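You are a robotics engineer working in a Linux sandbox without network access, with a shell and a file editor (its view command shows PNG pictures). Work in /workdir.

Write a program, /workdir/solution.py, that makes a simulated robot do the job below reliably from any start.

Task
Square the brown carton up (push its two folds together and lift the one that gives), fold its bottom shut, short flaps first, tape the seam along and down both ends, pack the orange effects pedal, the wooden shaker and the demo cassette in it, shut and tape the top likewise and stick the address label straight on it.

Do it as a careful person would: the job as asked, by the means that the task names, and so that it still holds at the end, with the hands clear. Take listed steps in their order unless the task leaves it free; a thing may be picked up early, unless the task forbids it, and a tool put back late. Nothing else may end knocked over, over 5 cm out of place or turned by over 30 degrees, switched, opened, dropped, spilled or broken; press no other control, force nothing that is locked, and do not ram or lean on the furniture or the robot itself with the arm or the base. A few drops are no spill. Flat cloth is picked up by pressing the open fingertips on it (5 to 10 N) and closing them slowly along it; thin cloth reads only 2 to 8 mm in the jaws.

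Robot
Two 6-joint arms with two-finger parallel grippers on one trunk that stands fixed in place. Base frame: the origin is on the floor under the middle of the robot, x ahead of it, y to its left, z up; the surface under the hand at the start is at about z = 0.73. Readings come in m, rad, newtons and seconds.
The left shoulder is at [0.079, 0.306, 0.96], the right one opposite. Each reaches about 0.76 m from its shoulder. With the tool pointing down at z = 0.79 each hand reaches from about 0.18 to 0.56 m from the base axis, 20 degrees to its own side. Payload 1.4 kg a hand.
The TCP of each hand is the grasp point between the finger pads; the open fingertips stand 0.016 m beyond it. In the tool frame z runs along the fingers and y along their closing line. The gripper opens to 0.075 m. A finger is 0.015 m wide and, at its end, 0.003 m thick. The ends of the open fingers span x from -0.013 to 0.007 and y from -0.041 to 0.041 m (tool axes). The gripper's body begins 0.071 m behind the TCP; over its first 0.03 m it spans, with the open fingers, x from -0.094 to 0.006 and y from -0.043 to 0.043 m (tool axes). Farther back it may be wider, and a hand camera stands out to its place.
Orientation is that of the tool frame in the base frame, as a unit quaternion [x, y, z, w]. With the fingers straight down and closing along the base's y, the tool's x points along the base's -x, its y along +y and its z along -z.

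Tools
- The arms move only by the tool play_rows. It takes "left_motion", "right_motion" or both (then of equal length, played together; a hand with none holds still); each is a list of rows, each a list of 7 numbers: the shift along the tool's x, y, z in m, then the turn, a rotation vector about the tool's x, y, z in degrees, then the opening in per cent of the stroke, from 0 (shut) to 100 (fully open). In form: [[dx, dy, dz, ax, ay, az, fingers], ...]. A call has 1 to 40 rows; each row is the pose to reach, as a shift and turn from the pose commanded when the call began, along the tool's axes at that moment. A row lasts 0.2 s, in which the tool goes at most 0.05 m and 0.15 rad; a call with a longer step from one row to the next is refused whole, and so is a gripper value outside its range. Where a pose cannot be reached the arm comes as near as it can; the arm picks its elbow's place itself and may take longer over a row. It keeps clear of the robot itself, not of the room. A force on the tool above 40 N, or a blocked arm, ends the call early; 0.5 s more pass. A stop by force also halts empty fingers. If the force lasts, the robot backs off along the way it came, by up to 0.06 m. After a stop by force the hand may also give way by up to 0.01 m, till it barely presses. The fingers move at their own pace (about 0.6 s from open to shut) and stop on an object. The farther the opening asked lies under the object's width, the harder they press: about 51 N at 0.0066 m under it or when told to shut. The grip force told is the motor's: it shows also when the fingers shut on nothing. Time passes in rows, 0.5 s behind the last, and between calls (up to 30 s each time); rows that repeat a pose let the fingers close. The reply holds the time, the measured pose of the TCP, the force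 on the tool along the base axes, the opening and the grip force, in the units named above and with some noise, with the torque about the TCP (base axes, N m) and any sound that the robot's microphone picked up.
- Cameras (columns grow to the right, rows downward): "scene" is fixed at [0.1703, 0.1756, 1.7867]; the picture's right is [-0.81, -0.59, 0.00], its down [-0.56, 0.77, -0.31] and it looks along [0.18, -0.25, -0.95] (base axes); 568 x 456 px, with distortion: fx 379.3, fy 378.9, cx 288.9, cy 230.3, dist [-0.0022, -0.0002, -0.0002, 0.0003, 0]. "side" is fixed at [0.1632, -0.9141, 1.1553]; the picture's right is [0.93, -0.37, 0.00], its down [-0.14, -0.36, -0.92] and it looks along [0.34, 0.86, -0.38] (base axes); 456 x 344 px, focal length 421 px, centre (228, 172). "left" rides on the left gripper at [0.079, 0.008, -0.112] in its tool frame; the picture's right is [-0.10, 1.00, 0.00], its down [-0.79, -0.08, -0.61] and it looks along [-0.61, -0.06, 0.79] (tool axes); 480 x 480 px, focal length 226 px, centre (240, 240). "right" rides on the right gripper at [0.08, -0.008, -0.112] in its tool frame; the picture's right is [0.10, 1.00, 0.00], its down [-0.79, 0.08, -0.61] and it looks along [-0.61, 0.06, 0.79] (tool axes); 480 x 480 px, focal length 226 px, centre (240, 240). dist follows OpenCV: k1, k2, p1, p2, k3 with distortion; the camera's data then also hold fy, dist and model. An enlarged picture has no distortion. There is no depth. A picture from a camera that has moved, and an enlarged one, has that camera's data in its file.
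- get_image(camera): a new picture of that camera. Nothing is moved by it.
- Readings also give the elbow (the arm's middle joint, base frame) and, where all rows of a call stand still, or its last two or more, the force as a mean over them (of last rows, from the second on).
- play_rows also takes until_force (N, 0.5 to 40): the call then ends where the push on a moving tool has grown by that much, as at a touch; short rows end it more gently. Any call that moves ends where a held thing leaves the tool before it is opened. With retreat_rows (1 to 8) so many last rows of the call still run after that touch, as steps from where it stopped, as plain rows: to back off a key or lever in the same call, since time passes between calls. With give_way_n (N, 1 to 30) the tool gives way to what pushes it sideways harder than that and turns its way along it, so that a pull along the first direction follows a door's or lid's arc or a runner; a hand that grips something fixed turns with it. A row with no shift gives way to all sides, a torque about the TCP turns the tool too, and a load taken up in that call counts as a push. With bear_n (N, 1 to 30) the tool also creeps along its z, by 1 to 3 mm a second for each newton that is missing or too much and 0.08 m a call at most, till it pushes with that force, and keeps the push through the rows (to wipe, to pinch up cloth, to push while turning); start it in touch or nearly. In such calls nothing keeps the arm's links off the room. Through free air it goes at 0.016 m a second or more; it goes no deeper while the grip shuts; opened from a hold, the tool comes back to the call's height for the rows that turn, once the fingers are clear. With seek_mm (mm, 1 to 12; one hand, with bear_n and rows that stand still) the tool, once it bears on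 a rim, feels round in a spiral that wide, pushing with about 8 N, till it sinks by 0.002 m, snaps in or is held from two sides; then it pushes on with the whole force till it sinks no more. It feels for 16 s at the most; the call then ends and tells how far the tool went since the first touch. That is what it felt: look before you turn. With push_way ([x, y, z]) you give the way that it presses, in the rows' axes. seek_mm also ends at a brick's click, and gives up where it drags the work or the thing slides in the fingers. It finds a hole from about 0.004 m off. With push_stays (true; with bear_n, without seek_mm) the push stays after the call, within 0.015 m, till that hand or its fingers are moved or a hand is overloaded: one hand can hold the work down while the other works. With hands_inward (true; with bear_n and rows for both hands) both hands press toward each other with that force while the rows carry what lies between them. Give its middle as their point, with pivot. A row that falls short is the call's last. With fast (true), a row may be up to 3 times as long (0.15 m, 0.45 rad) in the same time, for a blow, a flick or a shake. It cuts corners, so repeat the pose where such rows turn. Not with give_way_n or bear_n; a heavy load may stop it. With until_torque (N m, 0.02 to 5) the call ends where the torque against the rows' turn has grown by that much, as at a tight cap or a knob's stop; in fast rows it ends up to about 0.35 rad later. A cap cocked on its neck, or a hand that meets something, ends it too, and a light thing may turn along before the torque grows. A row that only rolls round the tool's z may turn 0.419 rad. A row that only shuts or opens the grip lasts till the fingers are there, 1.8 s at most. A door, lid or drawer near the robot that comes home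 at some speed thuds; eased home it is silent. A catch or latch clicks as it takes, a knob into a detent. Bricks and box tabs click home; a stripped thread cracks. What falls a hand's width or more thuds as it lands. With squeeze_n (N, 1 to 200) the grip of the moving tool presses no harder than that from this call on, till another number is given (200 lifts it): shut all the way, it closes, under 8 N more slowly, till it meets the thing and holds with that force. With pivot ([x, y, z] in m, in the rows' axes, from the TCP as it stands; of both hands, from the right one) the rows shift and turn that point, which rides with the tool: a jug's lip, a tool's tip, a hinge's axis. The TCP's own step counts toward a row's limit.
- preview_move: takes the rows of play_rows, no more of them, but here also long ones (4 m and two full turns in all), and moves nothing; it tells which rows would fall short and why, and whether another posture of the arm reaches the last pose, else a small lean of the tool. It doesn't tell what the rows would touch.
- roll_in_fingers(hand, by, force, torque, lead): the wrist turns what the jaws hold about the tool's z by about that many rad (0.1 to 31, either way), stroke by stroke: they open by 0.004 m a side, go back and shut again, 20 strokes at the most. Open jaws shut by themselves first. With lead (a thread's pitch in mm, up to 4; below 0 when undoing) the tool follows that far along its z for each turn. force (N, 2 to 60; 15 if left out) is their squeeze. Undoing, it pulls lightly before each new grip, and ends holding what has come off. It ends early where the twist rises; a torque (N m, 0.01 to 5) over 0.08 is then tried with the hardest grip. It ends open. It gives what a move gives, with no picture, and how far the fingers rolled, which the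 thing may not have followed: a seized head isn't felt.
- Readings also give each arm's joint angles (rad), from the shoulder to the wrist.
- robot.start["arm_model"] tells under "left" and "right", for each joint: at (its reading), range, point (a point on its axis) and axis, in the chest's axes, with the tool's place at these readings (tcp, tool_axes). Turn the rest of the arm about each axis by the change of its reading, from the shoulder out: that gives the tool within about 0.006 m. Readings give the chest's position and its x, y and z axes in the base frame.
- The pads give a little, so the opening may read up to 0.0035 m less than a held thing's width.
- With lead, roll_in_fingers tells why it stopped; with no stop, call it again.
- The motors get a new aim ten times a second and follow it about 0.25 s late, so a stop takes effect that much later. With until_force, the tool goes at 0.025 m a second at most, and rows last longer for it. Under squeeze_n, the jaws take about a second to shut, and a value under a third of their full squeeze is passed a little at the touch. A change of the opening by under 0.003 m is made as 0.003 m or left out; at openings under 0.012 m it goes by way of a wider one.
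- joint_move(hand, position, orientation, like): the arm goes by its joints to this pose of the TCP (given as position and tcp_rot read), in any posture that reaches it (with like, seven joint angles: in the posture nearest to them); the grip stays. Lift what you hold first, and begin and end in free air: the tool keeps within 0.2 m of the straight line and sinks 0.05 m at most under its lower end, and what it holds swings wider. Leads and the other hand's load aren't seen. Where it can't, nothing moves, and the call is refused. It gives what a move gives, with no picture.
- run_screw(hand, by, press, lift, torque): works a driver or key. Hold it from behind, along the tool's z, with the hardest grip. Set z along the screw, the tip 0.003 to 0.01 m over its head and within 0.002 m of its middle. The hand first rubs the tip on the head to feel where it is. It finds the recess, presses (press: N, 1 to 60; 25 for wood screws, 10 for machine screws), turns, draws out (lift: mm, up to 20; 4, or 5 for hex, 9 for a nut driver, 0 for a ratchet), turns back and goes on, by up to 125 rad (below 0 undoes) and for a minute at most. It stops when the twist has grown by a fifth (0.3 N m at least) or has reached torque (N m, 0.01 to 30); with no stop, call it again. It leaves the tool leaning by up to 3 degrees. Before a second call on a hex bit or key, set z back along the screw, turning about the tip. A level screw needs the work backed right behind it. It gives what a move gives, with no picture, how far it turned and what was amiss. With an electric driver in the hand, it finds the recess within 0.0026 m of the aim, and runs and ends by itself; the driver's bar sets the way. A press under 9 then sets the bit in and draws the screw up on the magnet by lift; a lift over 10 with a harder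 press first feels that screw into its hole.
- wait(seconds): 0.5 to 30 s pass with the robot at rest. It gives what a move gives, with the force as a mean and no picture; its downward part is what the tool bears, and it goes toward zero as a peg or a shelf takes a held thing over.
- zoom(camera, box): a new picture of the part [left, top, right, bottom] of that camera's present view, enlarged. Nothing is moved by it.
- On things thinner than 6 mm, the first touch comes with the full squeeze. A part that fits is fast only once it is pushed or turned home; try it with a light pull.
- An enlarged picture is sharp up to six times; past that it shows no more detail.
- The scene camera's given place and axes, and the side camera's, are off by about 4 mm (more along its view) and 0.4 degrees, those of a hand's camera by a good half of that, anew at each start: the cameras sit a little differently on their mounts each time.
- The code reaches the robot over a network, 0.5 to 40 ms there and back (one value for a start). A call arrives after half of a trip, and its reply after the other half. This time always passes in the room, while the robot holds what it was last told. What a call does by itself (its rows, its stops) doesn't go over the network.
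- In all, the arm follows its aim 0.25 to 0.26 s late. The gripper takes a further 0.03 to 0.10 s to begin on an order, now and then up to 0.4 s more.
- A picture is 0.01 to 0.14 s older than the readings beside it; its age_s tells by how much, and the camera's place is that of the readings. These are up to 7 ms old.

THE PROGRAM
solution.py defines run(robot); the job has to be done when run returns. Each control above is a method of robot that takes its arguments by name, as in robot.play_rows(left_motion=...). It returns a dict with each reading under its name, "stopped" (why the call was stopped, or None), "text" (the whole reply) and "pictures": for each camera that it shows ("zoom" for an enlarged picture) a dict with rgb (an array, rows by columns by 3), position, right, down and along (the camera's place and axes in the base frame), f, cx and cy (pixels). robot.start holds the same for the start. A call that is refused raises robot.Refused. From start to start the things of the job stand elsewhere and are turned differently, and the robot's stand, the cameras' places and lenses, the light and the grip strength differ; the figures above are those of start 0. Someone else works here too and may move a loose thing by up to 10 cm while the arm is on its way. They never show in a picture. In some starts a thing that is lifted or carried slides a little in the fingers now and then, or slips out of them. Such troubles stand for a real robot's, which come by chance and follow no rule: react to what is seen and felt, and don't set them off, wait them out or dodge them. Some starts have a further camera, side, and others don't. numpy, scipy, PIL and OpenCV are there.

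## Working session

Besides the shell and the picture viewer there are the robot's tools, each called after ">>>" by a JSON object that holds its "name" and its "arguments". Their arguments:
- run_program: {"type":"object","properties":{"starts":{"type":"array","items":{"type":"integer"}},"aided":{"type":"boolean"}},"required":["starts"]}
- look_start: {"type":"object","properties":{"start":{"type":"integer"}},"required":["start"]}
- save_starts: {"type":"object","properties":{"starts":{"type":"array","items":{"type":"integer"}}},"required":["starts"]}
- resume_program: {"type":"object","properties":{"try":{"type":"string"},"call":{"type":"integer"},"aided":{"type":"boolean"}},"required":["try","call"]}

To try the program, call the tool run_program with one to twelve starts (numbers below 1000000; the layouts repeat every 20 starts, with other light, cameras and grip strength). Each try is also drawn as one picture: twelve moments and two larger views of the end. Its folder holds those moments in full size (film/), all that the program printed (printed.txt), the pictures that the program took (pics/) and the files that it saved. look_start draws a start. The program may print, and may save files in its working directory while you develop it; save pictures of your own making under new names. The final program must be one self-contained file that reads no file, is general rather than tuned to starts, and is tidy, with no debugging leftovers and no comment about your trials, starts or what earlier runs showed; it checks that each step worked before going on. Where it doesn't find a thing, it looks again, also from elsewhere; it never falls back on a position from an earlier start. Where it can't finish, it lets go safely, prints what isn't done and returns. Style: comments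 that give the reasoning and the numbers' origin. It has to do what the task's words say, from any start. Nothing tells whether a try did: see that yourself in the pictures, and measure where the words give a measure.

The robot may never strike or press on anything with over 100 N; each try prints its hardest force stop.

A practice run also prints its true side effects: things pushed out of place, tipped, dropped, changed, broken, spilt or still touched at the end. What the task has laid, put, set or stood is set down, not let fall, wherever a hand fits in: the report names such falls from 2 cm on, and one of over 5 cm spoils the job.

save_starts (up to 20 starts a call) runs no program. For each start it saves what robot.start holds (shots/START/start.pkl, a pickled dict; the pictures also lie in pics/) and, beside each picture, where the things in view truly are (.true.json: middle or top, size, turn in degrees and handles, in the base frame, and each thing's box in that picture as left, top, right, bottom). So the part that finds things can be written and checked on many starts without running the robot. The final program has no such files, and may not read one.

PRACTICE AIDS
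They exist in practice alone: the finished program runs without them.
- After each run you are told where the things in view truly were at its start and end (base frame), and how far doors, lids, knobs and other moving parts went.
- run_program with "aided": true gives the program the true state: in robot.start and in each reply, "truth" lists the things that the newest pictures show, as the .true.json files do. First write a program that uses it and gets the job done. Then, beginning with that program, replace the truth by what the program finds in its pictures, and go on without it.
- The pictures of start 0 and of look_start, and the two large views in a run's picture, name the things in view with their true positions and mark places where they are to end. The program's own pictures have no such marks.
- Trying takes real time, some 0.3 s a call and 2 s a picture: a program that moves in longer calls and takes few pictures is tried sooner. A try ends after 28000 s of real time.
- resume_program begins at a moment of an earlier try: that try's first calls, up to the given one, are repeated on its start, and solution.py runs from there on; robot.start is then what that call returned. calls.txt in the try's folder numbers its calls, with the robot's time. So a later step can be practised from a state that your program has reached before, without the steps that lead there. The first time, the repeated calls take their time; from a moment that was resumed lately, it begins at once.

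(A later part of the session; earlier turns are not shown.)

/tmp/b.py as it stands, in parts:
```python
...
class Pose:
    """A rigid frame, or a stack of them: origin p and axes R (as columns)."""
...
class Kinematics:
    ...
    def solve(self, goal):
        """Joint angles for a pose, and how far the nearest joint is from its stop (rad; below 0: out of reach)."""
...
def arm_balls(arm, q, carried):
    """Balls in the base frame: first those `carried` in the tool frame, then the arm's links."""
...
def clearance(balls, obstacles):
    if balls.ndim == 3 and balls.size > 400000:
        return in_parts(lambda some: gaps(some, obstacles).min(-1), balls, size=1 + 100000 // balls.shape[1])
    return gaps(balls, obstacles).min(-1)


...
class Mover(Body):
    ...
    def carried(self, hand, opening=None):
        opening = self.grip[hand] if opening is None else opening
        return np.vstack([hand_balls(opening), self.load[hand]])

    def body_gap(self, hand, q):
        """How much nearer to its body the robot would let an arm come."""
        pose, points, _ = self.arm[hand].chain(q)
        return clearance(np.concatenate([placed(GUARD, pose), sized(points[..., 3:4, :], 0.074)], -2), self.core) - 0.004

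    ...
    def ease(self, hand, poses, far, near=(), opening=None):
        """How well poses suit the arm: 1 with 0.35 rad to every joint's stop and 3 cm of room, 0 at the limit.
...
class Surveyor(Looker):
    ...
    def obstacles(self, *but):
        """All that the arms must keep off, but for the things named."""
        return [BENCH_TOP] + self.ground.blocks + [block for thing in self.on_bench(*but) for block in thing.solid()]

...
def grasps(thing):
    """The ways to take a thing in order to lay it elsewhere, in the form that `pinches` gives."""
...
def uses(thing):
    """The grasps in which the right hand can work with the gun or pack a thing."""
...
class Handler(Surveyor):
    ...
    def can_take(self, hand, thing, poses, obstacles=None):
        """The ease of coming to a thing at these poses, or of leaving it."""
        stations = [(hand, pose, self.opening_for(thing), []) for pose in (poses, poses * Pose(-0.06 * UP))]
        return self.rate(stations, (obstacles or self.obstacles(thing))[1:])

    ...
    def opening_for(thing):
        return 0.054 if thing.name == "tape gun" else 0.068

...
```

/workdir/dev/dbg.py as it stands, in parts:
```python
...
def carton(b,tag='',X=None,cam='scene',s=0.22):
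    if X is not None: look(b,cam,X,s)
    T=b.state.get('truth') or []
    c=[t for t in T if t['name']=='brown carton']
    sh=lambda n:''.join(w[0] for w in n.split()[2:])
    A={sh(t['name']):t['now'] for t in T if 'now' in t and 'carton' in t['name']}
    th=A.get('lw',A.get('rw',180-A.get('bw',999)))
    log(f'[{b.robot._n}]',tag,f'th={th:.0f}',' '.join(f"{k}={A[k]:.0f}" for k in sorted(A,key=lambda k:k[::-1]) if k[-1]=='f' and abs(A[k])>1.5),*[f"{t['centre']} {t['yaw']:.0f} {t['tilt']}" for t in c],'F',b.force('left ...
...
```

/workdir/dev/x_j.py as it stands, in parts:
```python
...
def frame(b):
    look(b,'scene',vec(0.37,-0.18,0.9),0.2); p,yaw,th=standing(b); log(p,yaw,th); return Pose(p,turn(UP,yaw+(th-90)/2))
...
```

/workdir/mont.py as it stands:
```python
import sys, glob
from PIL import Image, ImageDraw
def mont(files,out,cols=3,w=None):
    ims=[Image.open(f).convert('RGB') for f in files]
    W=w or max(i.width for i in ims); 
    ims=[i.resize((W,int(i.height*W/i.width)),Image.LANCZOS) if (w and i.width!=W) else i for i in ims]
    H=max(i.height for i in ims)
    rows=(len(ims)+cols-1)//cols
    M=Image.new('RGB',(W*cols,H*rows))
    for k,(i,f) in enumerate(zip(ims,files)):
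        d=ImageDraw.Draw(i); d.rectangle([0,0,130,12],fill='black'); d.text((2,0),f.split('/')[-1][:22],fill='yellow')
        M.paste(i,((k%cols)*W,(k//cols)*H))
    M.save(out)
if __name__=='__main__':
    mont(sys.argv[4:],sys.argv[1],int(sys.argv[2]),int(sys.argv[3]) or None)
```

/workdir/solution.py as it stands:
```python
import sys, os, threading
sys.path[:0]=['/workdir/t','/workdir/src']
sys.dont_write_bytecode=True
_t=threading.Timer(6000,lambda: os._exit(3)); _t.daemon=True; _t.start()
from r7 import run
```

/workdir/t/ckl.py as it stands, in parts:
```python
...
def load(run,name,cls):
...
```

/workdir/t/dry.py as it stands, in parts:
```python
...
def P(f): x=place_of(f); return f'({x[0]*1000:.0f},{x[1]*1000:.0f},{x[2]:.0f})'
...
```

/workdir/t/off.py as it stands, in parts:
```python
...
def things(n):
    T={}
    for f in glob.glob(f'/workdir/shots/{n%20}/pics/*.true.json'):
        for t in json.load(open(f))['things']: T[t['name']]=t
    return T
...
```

```bash
cd /workdir/t; cat > p31.py <<'EOF'
import os; os.environ['V']='2'
from dry import *
def show(run,mark,name):
    b=load(run,mark,Dry); t=b.things[name]
    print('==',run,name,P(t.frame),'home',P(t.home),'carton',P(b.carton.frame),{k[:4]:P(v.frame) for k,v in b.things.items() if v.frame is not None})
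    print([ (o.name,np.round(o.frame.p*1000).astype(int).tolist(),np.round(o.half*1000).astype(int).tolist()) for o in b.ground.blocks if np.linalg.norm(o.frame.p[:2]-t.frame.p[:2])<0.35])
    for hand,ch,n in (('right',uses(t),'use'),('right',grasps(t),'gr'),('left',grasps(t),'gr')):
        tools,coming,liking=ch; poses=t.frame*coming; ease=b.can_take(hand,t,poses); k=ease.argmax()
        def w(p):
            arm=b.arm[hand]; q,m=arm.solve(p); balls=arm_balls(arm,q,b.carried(hand,b.opening_for(t)))
            r={f"{o.name}.{i}:":float(clearance(balls,[o])/0.03) for i,o in enumerate(b.obstacles(t)[1:]+b.trunk)}; r['core']=float(b.body_gap(hand,q)/0.03)
            r[f'joint{np.minimum(q-arm.low,arm.high-q).argmin()}']=float(m/0.35)
            return [(k,round(r[k],2)) for k in sorted(r,key=r.get)[:2]]
        print(hand,n,round(ease[k],2),(ease>0.08).sum(),w(poses[k]),w(poses[k]*Pose(-0.06*UP)))
    return b
if __name__=='__main__':
    show('112_start40','close1','tape gun'); show('112_start72','pedal','shaker'); show('112_start56','pedal','shaker'); show('112_start47','close1','tape gun')
EOF
python3 p31.py; cd ..; head -3 runs/112_start{40,72,56,47}/log.txt | cut -c1-150; python3 mont.py v/a.png 2 640 runs/112_start{40,72,56,47}/film/11*
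```

```text
== 112_start40 tape gun (684,-618,146) home (511,-526,6) carton (373,-220,-66) {'cart': '(373,-220,-66)', 'effe': '(398,-20,138)', 'cass': '(648,-270,110)', 'tape': '(684,-618,146)', 'labe': '(602,49,2)', 'shak': '(449,90,20)'}
[]
right use -5.74 0 [('joint3', -5.47), ('carton.7:', 1.11)] [('joint3', -5.74), ('carton.7:', 1.24)]
right gr -2.66 0 [('joint5', -2.66), ('carton.7:', 0.86)] [('joint5', -2.65), ('carton.7:', 1.06)]
left gr -7.75 0 [('joint5', -7.75), ('carton.7:', -3.08)] [('joint5', -7.37), ('carton.7:', -3.06)]
== 112_start72 shaker (560,246,62) home (560,246,62) carton (401,-162,-61) {'cart': '(401,-162,-61)', 'cass': '(459,-574,61)', 'tape': '(324,-424,-75)', 'labe': '(645,123,-61)', 'shak': '(560,246,62)'}
[('part', [835, 207, 760], [61, 93, 30])]
right use -3.42 0 [('joint2', -3.42), ('carton.3:', 0.5)] [('joint3', -3.33), ('carton.3:', 0.36)]
right gr -1.54 0 [('joint5', -1.54), ('carton.3:', -1.16)] [('joint5', -0.98), ('label.8:', -0.38)]
left gr 1.0 67 [('label.9:', 2.07), ('pedestal.12:', 2.11)] [('pedestal.12:', 1.95), ('label.9:', 2.55)]
== 112_start56 shaker (308,-762,0) home (308,-762,0) carton (403,-255,-60) {'cart': '(403,-255,-60)', 'cass': '(220,-498,106)', 'tape': '(400,-575,29)', 'labe': '(466,-37,-7)', 'shak': '(308,-762,0)'}
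[]
right use 1.0 1 [('joint3', 1.22), ('tape gun.11:', 1.31)] [('joint3', 1.06), ('pedestal.19:', 1.67)]
right gr 1.0 61 [('joint3', 1.06), ('tape gun.11:', 1.14)] [('joint3', 1.07), ('pedestal.19:', 1.55)]
left gr -6.27 0 [('joint5', -6.27), ('core', -1.61)] [('joint5', -5.72), ('core', -2.13)]
== 112_start47 tape gun (539,-579,30) home (423,-555,-5) carton (401,-222,-63) {'cart': '(401,-222,-63)', 'effe': '(257,-36,74)', 'cass': '(588,-196,107)', 'tape': '(539,-579,30)', 'labe': '(495,59,21)', 'shak': '(373,46,137)'}
[]
right use 0.55 1 [('joint5', 0.55), ('desk.3:', 1.09)] [('joint5', 0.63), ('desk.3:', 1.28)]
right gr 0.67 3 [('joint5', 0.67), ('pedestal.13:', 1.52)] [('joint5', 0.86), ('pedestal.13:', 1.41)]
left gr -7.81 0 [('joint2', -7.76), ('carton.4:', -1.99)] [('joint3', -7.81), ('carton.4:', -2.06)]
==> runs/112_start40/log.txt <==
errors eff [ 2. -1.] -0.1 sha [ 4. -2.] -0.5 cas [-0. -4.] 0.2 lab [ 2. -3.] -0.0 tap [-1.  0.] -1.7
MARK survey call 65 t=86 real 84 MB 201
places [  0.38  -0.22 -66.  ] [ 0.8  -0.11]

==> runs/112_start72/log.txt <==
errors eff [ 1. -5.] 0.9 sha [-1. -7.] 0.4 cas [ 1. -5.] 0.6 lab [-1. -5.] 0.5 tap [ 4. -5.] 0.7
MARK survey call 66 t=83 real 80 MB 202
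places [  0.44  -0.12 -54.  ] [-0.49 -2.15]

==> runs/112_start56/log.txt <==
errors eff [-1. -1.] -0.1 sha [ 108. -787.] -89.6 cas [-1.  1.] 1.2 lab [-2.  0.] 0.5 tap [3. 3.] -0.7
MARK survey call 69 t=101 real 90 MB 203
places [  0.38  -0.24 -66.  ] [-0.08 -3.45]

==> runs/112_start47/log.txt <==
errors eff [ 4. -3.] 0.3 sha [ 4. -4.] -0.3 cas [ 0. -3.] -0.5 lab [ 2. -4.] -0.1 tap [ 1. -1.] 0.0
MARK survey call 66 t=90 real 89 MB 202
places [  0.4   -0.22 -62.  ] [ 0.89 -0.43]
```

View /workdir/v/a.png

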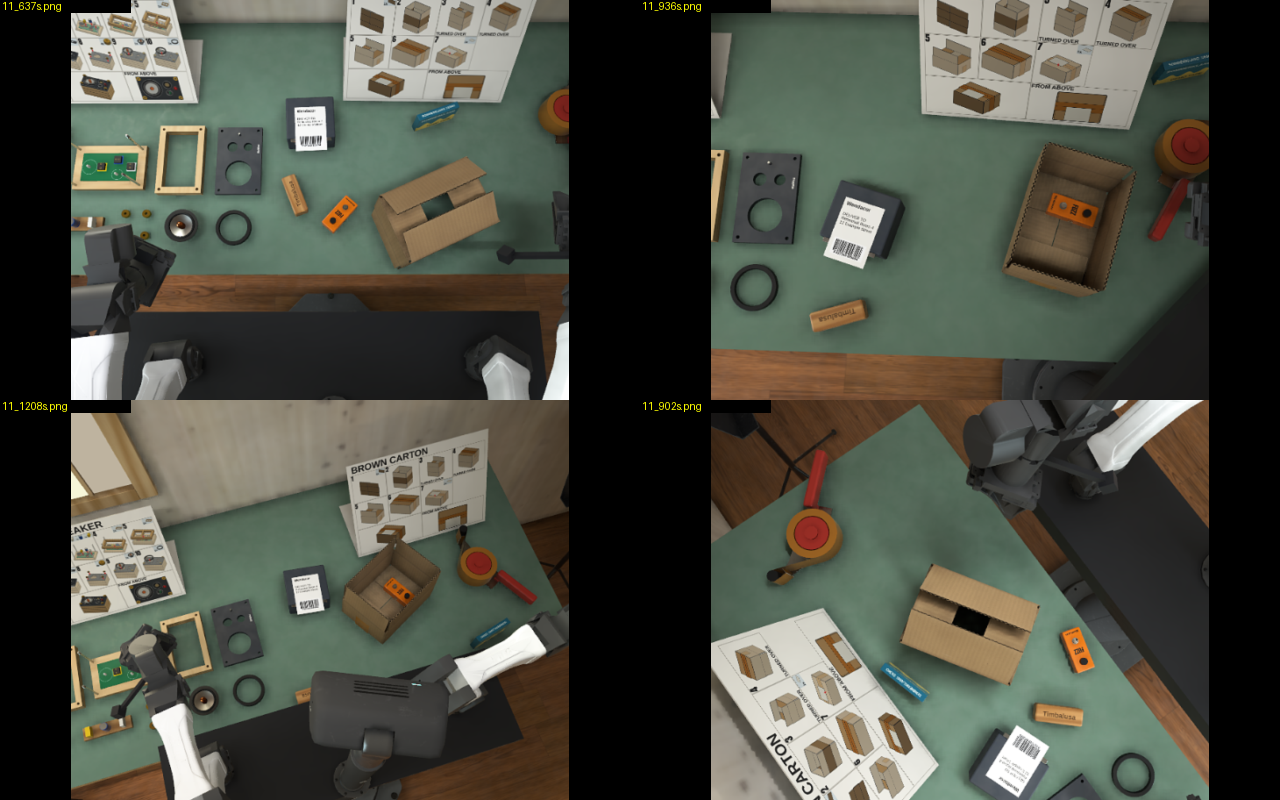

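```bash
cd /workdir; cat runs/112_start47/peeks.txt | cut -c1-40 | tr '\n' ';'; python3 mont.py v/a.png 3 430 runs/112_start47/pk{253,258,264,272,285,289}.png; grep -n "shift\|taken\|confirm" runs/112_start40/log.txt | head; grep -n "shift\|taken\|confirm" runs/112_start47/log.txt | head; grep -c . runs/112_start40/calls.txt; grep -n "get_image\|zoom" runs/112_start40/calls.txt | sed -n 28,50p | cut -c1-120
```

```text
103 40;110 104;117 over;186 short held [-1. -2. -1.] [-0.2067  0;253 held [-0.0306 -0.0017  0.1796] [-1. ;258 leg;264 first end;272 top;276 anchor [-0.0626  0.0497  0.1796] [-0;285 second end [-0.0649  0.0458  0.1799];289 cut;351 slid 0.0000 [-3. -0. -1.] [-1.4 -3.2;360 slid 0.0027 [-1.  3. -3.] [ 2.   2.1;369 slid 0.0040 [-2. -3. -3.] [0.7 3.9 9;378 slid 0.0000 [-3.  1. -4.] [-0.2  2.2;405 slid 0.0000 [25. 10. 42.] [-0.2  5.2;412 slid 0.0000 [-2.  2.  3.] [ 1.5  1.4;420 slid 0.0022 [-1. -1. -3.] [2.6 0.3 9;427 slid 0.0000 [-3. -1. -3.] [0.4 0.5 8;454 slid 0.0000 [-5. -2.  2.] [-0.9  0. ;463 slid 0.0000 [-3. -0. -6.] [0.5 2.3 7;473 slid 0.0042 [-4. -1. -5.] [0.  1.1 8;482 slid 0.0000 [-5.  0. -5.] [0.1 2.2 7;498 failed;6:shift tape gun right 3.0 [ 0.5112 -0.5259  6.3497] [ 0.6 -0.6  0. ]
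7:confirm tape gun 0.78 [ 7.5 -4.9 -0.1]
8:[74 t=112] taken tape gun right 0.0217 [ 0.5  -0.   -0.87]
10:confirm carton 0.5 [-0.6  4.2 -1.3]
28:confirm carton 0.48 [ 1.5  2.4 -1.8]
49:confirm carton 0.47 [ 3.1  2.1 -1.9]
165:    self.shift(thing, frames[ease > 0.3], (ease + self.nearness(thing, frames))[ease > 0.3])
167:  File "/workdir/src/j_handle.py", line 306, in shift
188:    self.shift(thing, frames[ease > 0.3], (ease + self.nearness(thing, frames))[ease > 0.3])
190:  File "/workdir/src/j_handle.py", line 306, in shift
6:shift tape gun right 4.49 [ 0.423  -0.5548 -4.9747] [ 0.54 -0.58 30.  ]
7:confirm tape gun 0.81 [ 3.2 -2.1  0.1]
8:[74 t=113] taken tape gun right 0.0218 [ 0.5   0.   -0.87]
10:confirm carton 0.75 [-0.4  1.3 -0.3]
116:confirm tape gun 0.99 [ 2.5 -1.8 -0.2]
117:[245 t=397] taken tape gun right 0.0218 [ 0.26 -0.   -0.97]
157:confirm tape gun 0.98 [7.4 3.7 0.8]
158:[321 t=544] taken tape gun right 0.0218 [ 0.26 -0.   -0.97]
174:    self.shift(thing, frames[ease > 0.3], (ease + self.nearness(thing, frames))[ease > 0.3])
176:  File "/workdir/src/j_handle.py", line 306, in shift
355
57:57 84.7 s zoom
58:58 84.8 s get_image
59:59 84.9 s zoom
60:60 85.0 s zoom
61:61 85.1 s get_image
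62:62 85.2 s zoom
63:63 85.3 s zoom
64:64 85.4 s get_image
66:66 91.8 s zoom
71:71 106.9 s get_image
83:83 125.4 s zoom
84:84 125.7 s zoom
87:87 131.0 s get_image
91:91 144.2 s get_image
107:107 165.0 s zoom
111:111 171.1 s zoom
114:114 179.2 s get_image
116:116 184.1 s zoom
117:117 184.4 s zoom
134:134 218.9 s zoom
138:138 225.7 s zoom
141:141 234.1 s get_image
143:143 239.1 s zoom
```

View /workdir/v/a.png

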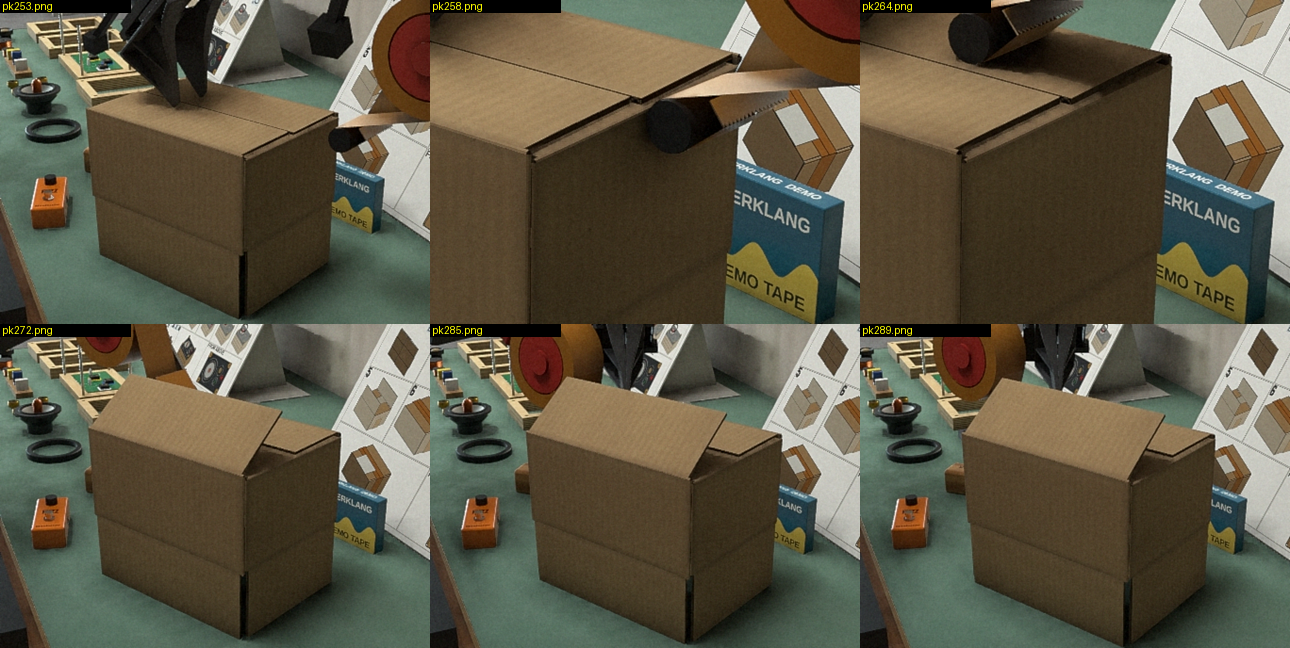

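```bash
cd /workdir; for d in runs/112_* runs/108_*; do echo -n "$(basename $d) "; grep -A1 "roll \[-118.  -62.  -10.    2" $d/log.txt | grep -v "^--" | sed 's/.*0\.\] *\[-1/[-1/' | tr -s ' ' | tr '\n' ' '; echo; done | cut -c1-200
```

```text
112_start40 
112_start46 [-119. 0. -63.] [3. 1. 0.] [-114. -1. -62.] [ 5. 0. -0.] [-119. 0. -65.] [ 4. 0. -0.] [-114. -0. -64.] [ 8. -1. 1.] 
112_start47 [-120. -1. -64.] [ 3. -0. -1.] [-112. -3. -62.] [ 7. -0. 1.] 
112_start55 [-119. 0. -61.] [ 3. -0. -0.] [-114. -0. -60.] [6. 0. 0.] [-119. 3. -59.] [4. 0. 1.] [-114. 3. -58.] [7. 1. 2.] 
112_start56 [-124. 1. -64.] [ 2. -1. -1.] [-115. -1. -62.] [6. 0. 0.] 
112_start57 [-119. -3. -63.] [ 4. -0. 1.] [-115. -3. -64.] [9. 0. 0.] [-119. -1. -62.] [ 2. -0. 1.] [-116. -3. -62.] [ 7. -1. 1.] 
112_start58 [-119. 1. -63.] [4. 0. 0.] [-114. -1. -62.] [ 5. -1. -1.] [-118. 1. -61.] [ 3. -0. 0.] [-115. 1. -60.] [ 6. -0. 1.] 
112_start59 [-121. 2. -64.] [ 3. 1. -0.] [-114. 2. -62.] [ 6. -1. 1.] [-122. 2. -59.] [ 3. -0. 0.] [-114. 3. -57.] [ 7. -0. 0.] 
112_start63 [-120. -1. -62.] [ 4. -0. 0.] [-115. -3. -62.] [ 8. -0. 1.] [-120. -0. -63.] [3. 0. 1.] [-115. -1. -63.] [ 7. -1. -0.] 
112_start65 [-122. -1. -63.] [3. 1. 0.] [-115. -2. -63.] [ 7. -1. 0.] [-121. -1. -62.] [3. 0. 0.] [-114. -2. -61.] [ 7. -0. 2.] 
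112_start72 [-120. 2. -51.] [ 4. -0. 0.] [-115. 1. -51.] [ 7. -1. 0.] 
112_start76 [-121. -1. -61.] [ 3. -0. 0.] [-115. -1. -60.] [ 8. -0. 0.] [-132. 2. -61.] [6. 0. 1.] [-115. -0. -61.] [6. 1. 0.] [-122. 1. -62.] [4. 1. 0.] [-114. -0. -60.] [ 6. -0. 1.] 
108_start21 [-122. 0. -62.] [5. 0. 1.] [-114. -1. -61.] [ 6. -1. -1.] [-120. 1. -61.] [ 4. 1. -0.] [-114. 0. -60.] [8. 0. 1.] 
108_start22 [-122. 2. -61.] [ 3. -0. 0.] [-114. 1. -59.] [ 7. -0. -0.] [-123. 2. -60.] [4. 1. 1.] [-115. 1. -59.] [ 7. 0. -0.] 
108_start24 [-121. -0. -61.] [4. 1. 1.] [-114. 0. -60.] [ 7. -0. 0.] [-122. 1. -59.] [ 3. 1. -0.] [-115. 1. -58.] [ 6. -0. 1.] 
108_start25 [-119. -1. -63.] [ 4. -0. 1.] [-115. -1. -62.] [ 8. -1. 1.] 
108_start28 [-118. 1. -60.] [3. 0. 2.] [-116. -0. -60.] [ 6. -0. 1.] [-117. -0. -61.] [3. 0. 1.] [-116. 0. -61.] [7. 0. 1.] 
108_start29 [-123. 1. -61.] [ 3. 0. -0.] [-115. -1. -60.] [5. 0. 0.] [-123. 0. -60.] [ 3. -0. 1.] [-115. 0. -59.] [ 7. -1. 1.] 
108_start31 [-119. -1. -62.] [ 2. -1. 1.] [-115. -2. -62.] [ 7. -0. 1.] [-120. 0. -62.] [4. 1. 0.] [-114. -1. -62.] [ 6. -0. 1.] 
108_start34 [-121. 1. -60.] [ 4. -0. 1.] [-115. -0. -60.] [7. 1. 1.] [-123. -0. -61.] [3. 1. 0.] [-114. -1. -60.] [ 6. -1. 1.] [-124. 1. -62.] [3. 1. 1.] [-113. -0. -61.] [ 6. -0. 0.] 
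108_start36 
108_start39 [-120. 2. -66.] [ 4. -0. 0.] [-115. 2. -63.] [ 6. -1. -0.] 
108_start53 [-117. 0. -62.] [ 4. 0. -0.] [-115. -1. -61.] [8. 1. 1.] [-117. -1. -63.] [ 3. -1. 0.] [-114. -1. -63.] [7. 0. 1.] 
108_start70 [-121. -1. -60.] [3. 1. 1.] [-116. -2. -61.] [8. 0. 2.] [-121. 2. -60.] [3. 0. 1.] [-115. 0. -60.] [ 8. -0. 2.] [-122. 3. -59.] [4. 0. 1.] [-115. 2. -59.] [ 8. -1. 1.] 
```

```bash
cd /workdir; ls; wc src/*.py; cat go.sh; cat tr.sh
```

```text
build.py
built_104.py
ck
dev
go.sh
last.sh
lg.sh
mont.py
old
pics
pk.sh
runs
shots
sm.sh
solution.py
src
st
start0
t
tr.sh
v
   221   1121   8721 src/a_base.py
   166   1034   8251 src/b_body.py
   253   1587  12206 src/c_space.py
   108    765   5808 src/d_sight.py
    14    138    945 src/e_sizes.py
   166   1112   9343 src/f_look.py
   309   2110  17614 src/g_things.py
   160    956   8802 src/h_survey.py
   369   2482  20482 src/j_handle.py
   287   2292  18282 src/k_open.py
   283   2286  17970 src/l_fold.py
   261   1974  15456 src/m_tape.py
   150   1125   9064 src/n_turn.py
   102    593   5798 src/o_pack.py
   101    674   5969 src/p_label.py
    97    423   4309 src/q_job.py
  3047  20672 169020 total
#!/bin/bash
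# go.sh module [seconds] : make solution.py a stub that runs t/<module>.run, with a watchdog
cat > /workdir/solution.py <<EOT
import sys, os, threading
sys.path[:0]=['/workdir/t','/workdir/src']
sys.dont_write_bytecode=True
_t=threading.Timer(${2:-1500},lambda: os._exit(3)); _t.daemon=True; _t.start()
from $1 import run
EOT
#!/bin/bash
# tr.sh [run]: marks and each distinct trouble (with the functions it came from)
n=${1:-$(ls -d /workdir/runs/*/ | sort | tail -1 | xargs basename | cut -c1-3)}
for d in /workdir/runs/${n}_*; do echo "== $(basename $d): $(awk '{printf "%s:%s ",$1,$2}' $d/marks.txt 2>/dev/null)"
awk '/^\[[0-9]+ t=/{c=$1} /^TROUBLE/{f=""} /^  File/{f=f" "$NF} /^[A-Za-z_.]*(Failed|Slipped|Error|Refused|Exception)/{n=split(f,a," "); print "  ",c,a[n-2],a[n-1],a[n],substr($0,1,110); f=""}' $d/log.txt | awk '{k=$0; sub(/^ *\[[0-9]+/,"",k); if(!(k in s)){s[k]=1; print}}' | head -${2:-4}; done
```

```bash
cd /workdir; cat src/h_survey.py
```

```text
from g_things import *

BENCH_TOP = span((0.0, 1.2), (-1.0, 1.0), (BENCH - 0.3, BENCH), "bench")
# Before the things are known, the arms keep above all that may lie on the bench.
UNKNOWN = span((0.0, 1.2), (-1.0, 1.0), (BENCH - 0.3, BENCH + 0.09), "low things")
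# The part of the bench on which the job's things may lie.
WORK_AREA = np.array([(x, y, BENCH) for x in np.linspace(0.25, 0.65, 6) for y in np.linspace(-0.55, 0.25, 11)])


def around(point, radius):
    return point + radius * heading(np.arange(0, 360, 45))


class Surveyor(Looker):
    """A robot that finds the job's things and keeps track of them."""

    def __init__(self, robot):
        super().__init__(robot)
        self.things = the_things()
        self.carton = self.things["carton"]
        self.ground = Ground(super().develop("scene", self.lens["scene"]), [])

    def develop(self, camera, data):
        """The floor may have the colour of card; it is darker than a carton that stands out over the bench's edge."""
        picture = super().develop(camera, data)
        if camera == "scene":
            beyond = silhouette(picture.view, [np.c_[self.ground.rim, [BENCH] * 4]]) == 0
            picture.trust[beyond & (picture.light < -0.15) & (picture.evidence("card", "wood") > 0)] = 0
        return picture

    def on_bench(self, *but):
        return [thing for thing in self.things.values() if thing.frame is not None and thing not in but]

    def obstacles(self, *but):
        """All that the arms must keep off, but for the things named."""
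        return [BENCH_TOP] + self.ground.blocks + [block for thing in self.on_bench(*but) for block in thing.solid()]

    def face(self, hand, point, normal):
        """Show a point to the hand's camera, as nearly from along `normal` as there is room for."""
        poses, ease = self.showing(hand, point, self.obstacles())
        way = np.linalg.norm(self.arm[hand].solve(poses)[0] - self.joints(hand), axis=1)
        score = np.minimum(4 * ease, 2) + 2 * unit((poses * CAMERA[hand]).p - point) @ normal - 0.1 * way
        self.move({hand: [0.0]})
        self.travel(hand, poses[int(score.argmax())], self.obstacles())
        self.wait()

    def possible(self, point):
        """Whether one of the job's things can be at this point: on the bench, within reach, not in a sign."""
        signs = [block for block in self.ground.blocks if block.name == "sign"]
        reach = min(np.linalg.norm(point - arm.base) for arm in self.arm.values())
        return self.ground.depth(point) > 0.005 and reach < 0.78 and point[1] < 0.35 and clearance(sized(point, 0)[None], signs) > 0

    def search(self, thing, obstacles):
        """Find a thing with the scene camera: where it was, where its colour shows, and then all over the bench."""
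        others = [hull for other in self.on_bench(thing) for hull in other.shape()]
        radius = 0.07 + np.ptp(np.vstack(thing.hulls), axis=0).max() / 2

        def spots():
            if thing.frame is not None:
                self.clear_view(np.vstack(thing.shape()), obstacles)
                yield thing.middle()
            self.clear_view(WORK_AREA, obstacles)
            yield from thing.hints(self.look(), self.possible, others)[:10]
            yield from (vec(x, y, BENCH) for x in (0.22, 0.37, 0.52, 0.67) for y in np.arange(-0.55, 0.3, 0.16))

        for spot in spots():
            found = thing.candidates(self.look("scene", around(spot, radius)), self.possible, others)
            if found:
                close = self.look("scene", np.vstack(thing.shape(flat_pose(*found[0][0]))))
                place, match = thing.fit([close], found[0][0], others, (0.005, 0.005, 4))
                if match > thing.least_match and self.possible(thing.middle(flat_pose(*place))):
                    thing.frame = flat_pose(*place)
                    # With a whole part of it outside the picture, a thing might be turned any way.
                    view = self.expected("scene")
                    pixels = view.pixel(np.array([hull.mean(0) for hull in thing.shape()]))
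                    return thing is self.carton or ((pixels > 0) & (pixels < view.size)).all()
        return False

    def search_by_hand(self, thing, obstacles):
        """Look for a thing with the hands' cameras, which see behind what hides it from the scene camera."""
        others = [hull for other in self.on_bench(thing) for hull in other.shape()]
        spots = [] if thing.frame is None else [thing.middle()]
        for spot in spots + [vec(0.4, y, BENCH) for y in (-0.15, 0.1, -0.4)]:
            hand = HANDS[int(spot[1] < -0.05)]
            for pose in self.viewpoints(hand, spot, obstacles + [UNKNOWN], 3):
                self.travel(hand, pose, obstacles + [UNKNOWN])
                self.wait()
                picture = self.look(hand)
                found = thing.candidates(picture, self.possible, others)
                if found and found[0][1] > 0.6:
                    thing.frame = flat_pose(*thing.fit([picture], found[0][0], others, (0.005, 0.005, 4))[0])
                    return True
            self.park(hand, obstacles + [UNKNOWN])
        return False

    def find(self, thing, obstacles=None):
        obstacles = self.obstacles() if obstacles is None else obstacles
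        if not (self.search(thing, obstacles) or self.search_by_hand(thing, obstacles)):
            raise Failed(f"the {thing.name} is not to be seen")
        # Carton and label look the same when turned half round; the one lies with x to the right, the other with x ahead.
        if thing is self.carton and thing.frame.R[1, 0] > 0 or thing.name == "label" and thing.frame.R[0, 0] < 0:
            thing.frame = thing.frame.turned(UP, 180, thing.middle())

    def track(self, *stances):
        """Look where the carton has got to. If it isn't as expected, it may also be in one of these other stances."""
        carton = self.carton
        others = [hull for other in self.on_bench(carton) for hull in other.shape()]

        def close_look():
            self.clear_view(np.vstack([np.vstack(carton.shape())[::3], carton.middle()]), self.obstacles())
            return self.look("scene", np.vstack([around(corner, 0.04) for corner in carton.solid()[0].corners()]))

        if carton.track(close_look(), others) > 0.93:
            return
        self.clear_view(WORK_AREA, self.obstacles())
        wide = self.look("scene", around(carton.middle(), 0.38))
        guesses = [(carton.track(wide, others), copy.copy(carton)), *carton.guesses(wide, (carton.stance,) + stances, self.possible, others)]
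        rough, likeliest = max(guesses, key=lambda guess: guess[0])
        carton.__dict__.update(likeliest.__dict__)
        close = close_look()
        fits = [(guess.track(close, others), guess) for match, guess in guesses if match > rough - 0.12]
        match, best = max(fits, key=lambda fit: fit[0])
        carton.__dict__.update(best.__dict__)
        if match < 0.82:
            raise Failed("the carton does not lie or stand as it should")

    def survey(self):
        """Calibrate arms and cameras on the flat carton, then find everything."""
        flat = self.carton
        for h in HANDS:
            self.park(h, [UNKNOWN] + self.ground.blocks, WORK_AREA)
        self.move({h: [0.0] for h in HANDS})
        self.ground = Ground(self.look(), [])
        rough = [UNKNOWN] + self.ground.blocks
        for _ in range(3):
            self.find(flat, rough)
            before, shots = flat.frame, []
            for h in HANDS:
                for pose in self.viewpoints(h, flat.middle(), rough, 6):
                    self.travel(h, pose, rough)
                    self.wait()
                    shots.append((h, self.joints(h), *border_map(self.look(h))))
                self.park(h, rough, WORK_AREA)
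            self.find(flat, rough)
            if before.gap(flat.frame)[0] > 0.004:
                continue  # someone has moved it in between
            shots.append(("scene", None, *border_map(self.look("scene", np.vstack(flat.shape())))))
            told = {h: self.read[h].chain(self.arm[h].solve(self.cmd[h])[0])[0] for h in HANDS}
            place, share = self.calibrate(place_of(flat.frame), shots)
            self.cmd = {h: self.correction(h, self.read[h].solve(told[h])[0]) * told[h] for h in HANDS}
            if share > 0.5:
                break
        else:
            raise Failed("the cameras could not be calibrated")
        flat.frame = flat_pose(*place)
        for thing in list(self.things.values())[1:]:
            self.find(thing, rough)
            thing.home = thing.frame
        self.clear_view(WORK_AREA, rough)
        self.ground = Ground(self.look(), [np.vstack([block.corners() for block in thing.solid()]) for thing in self.on_bench()])
```

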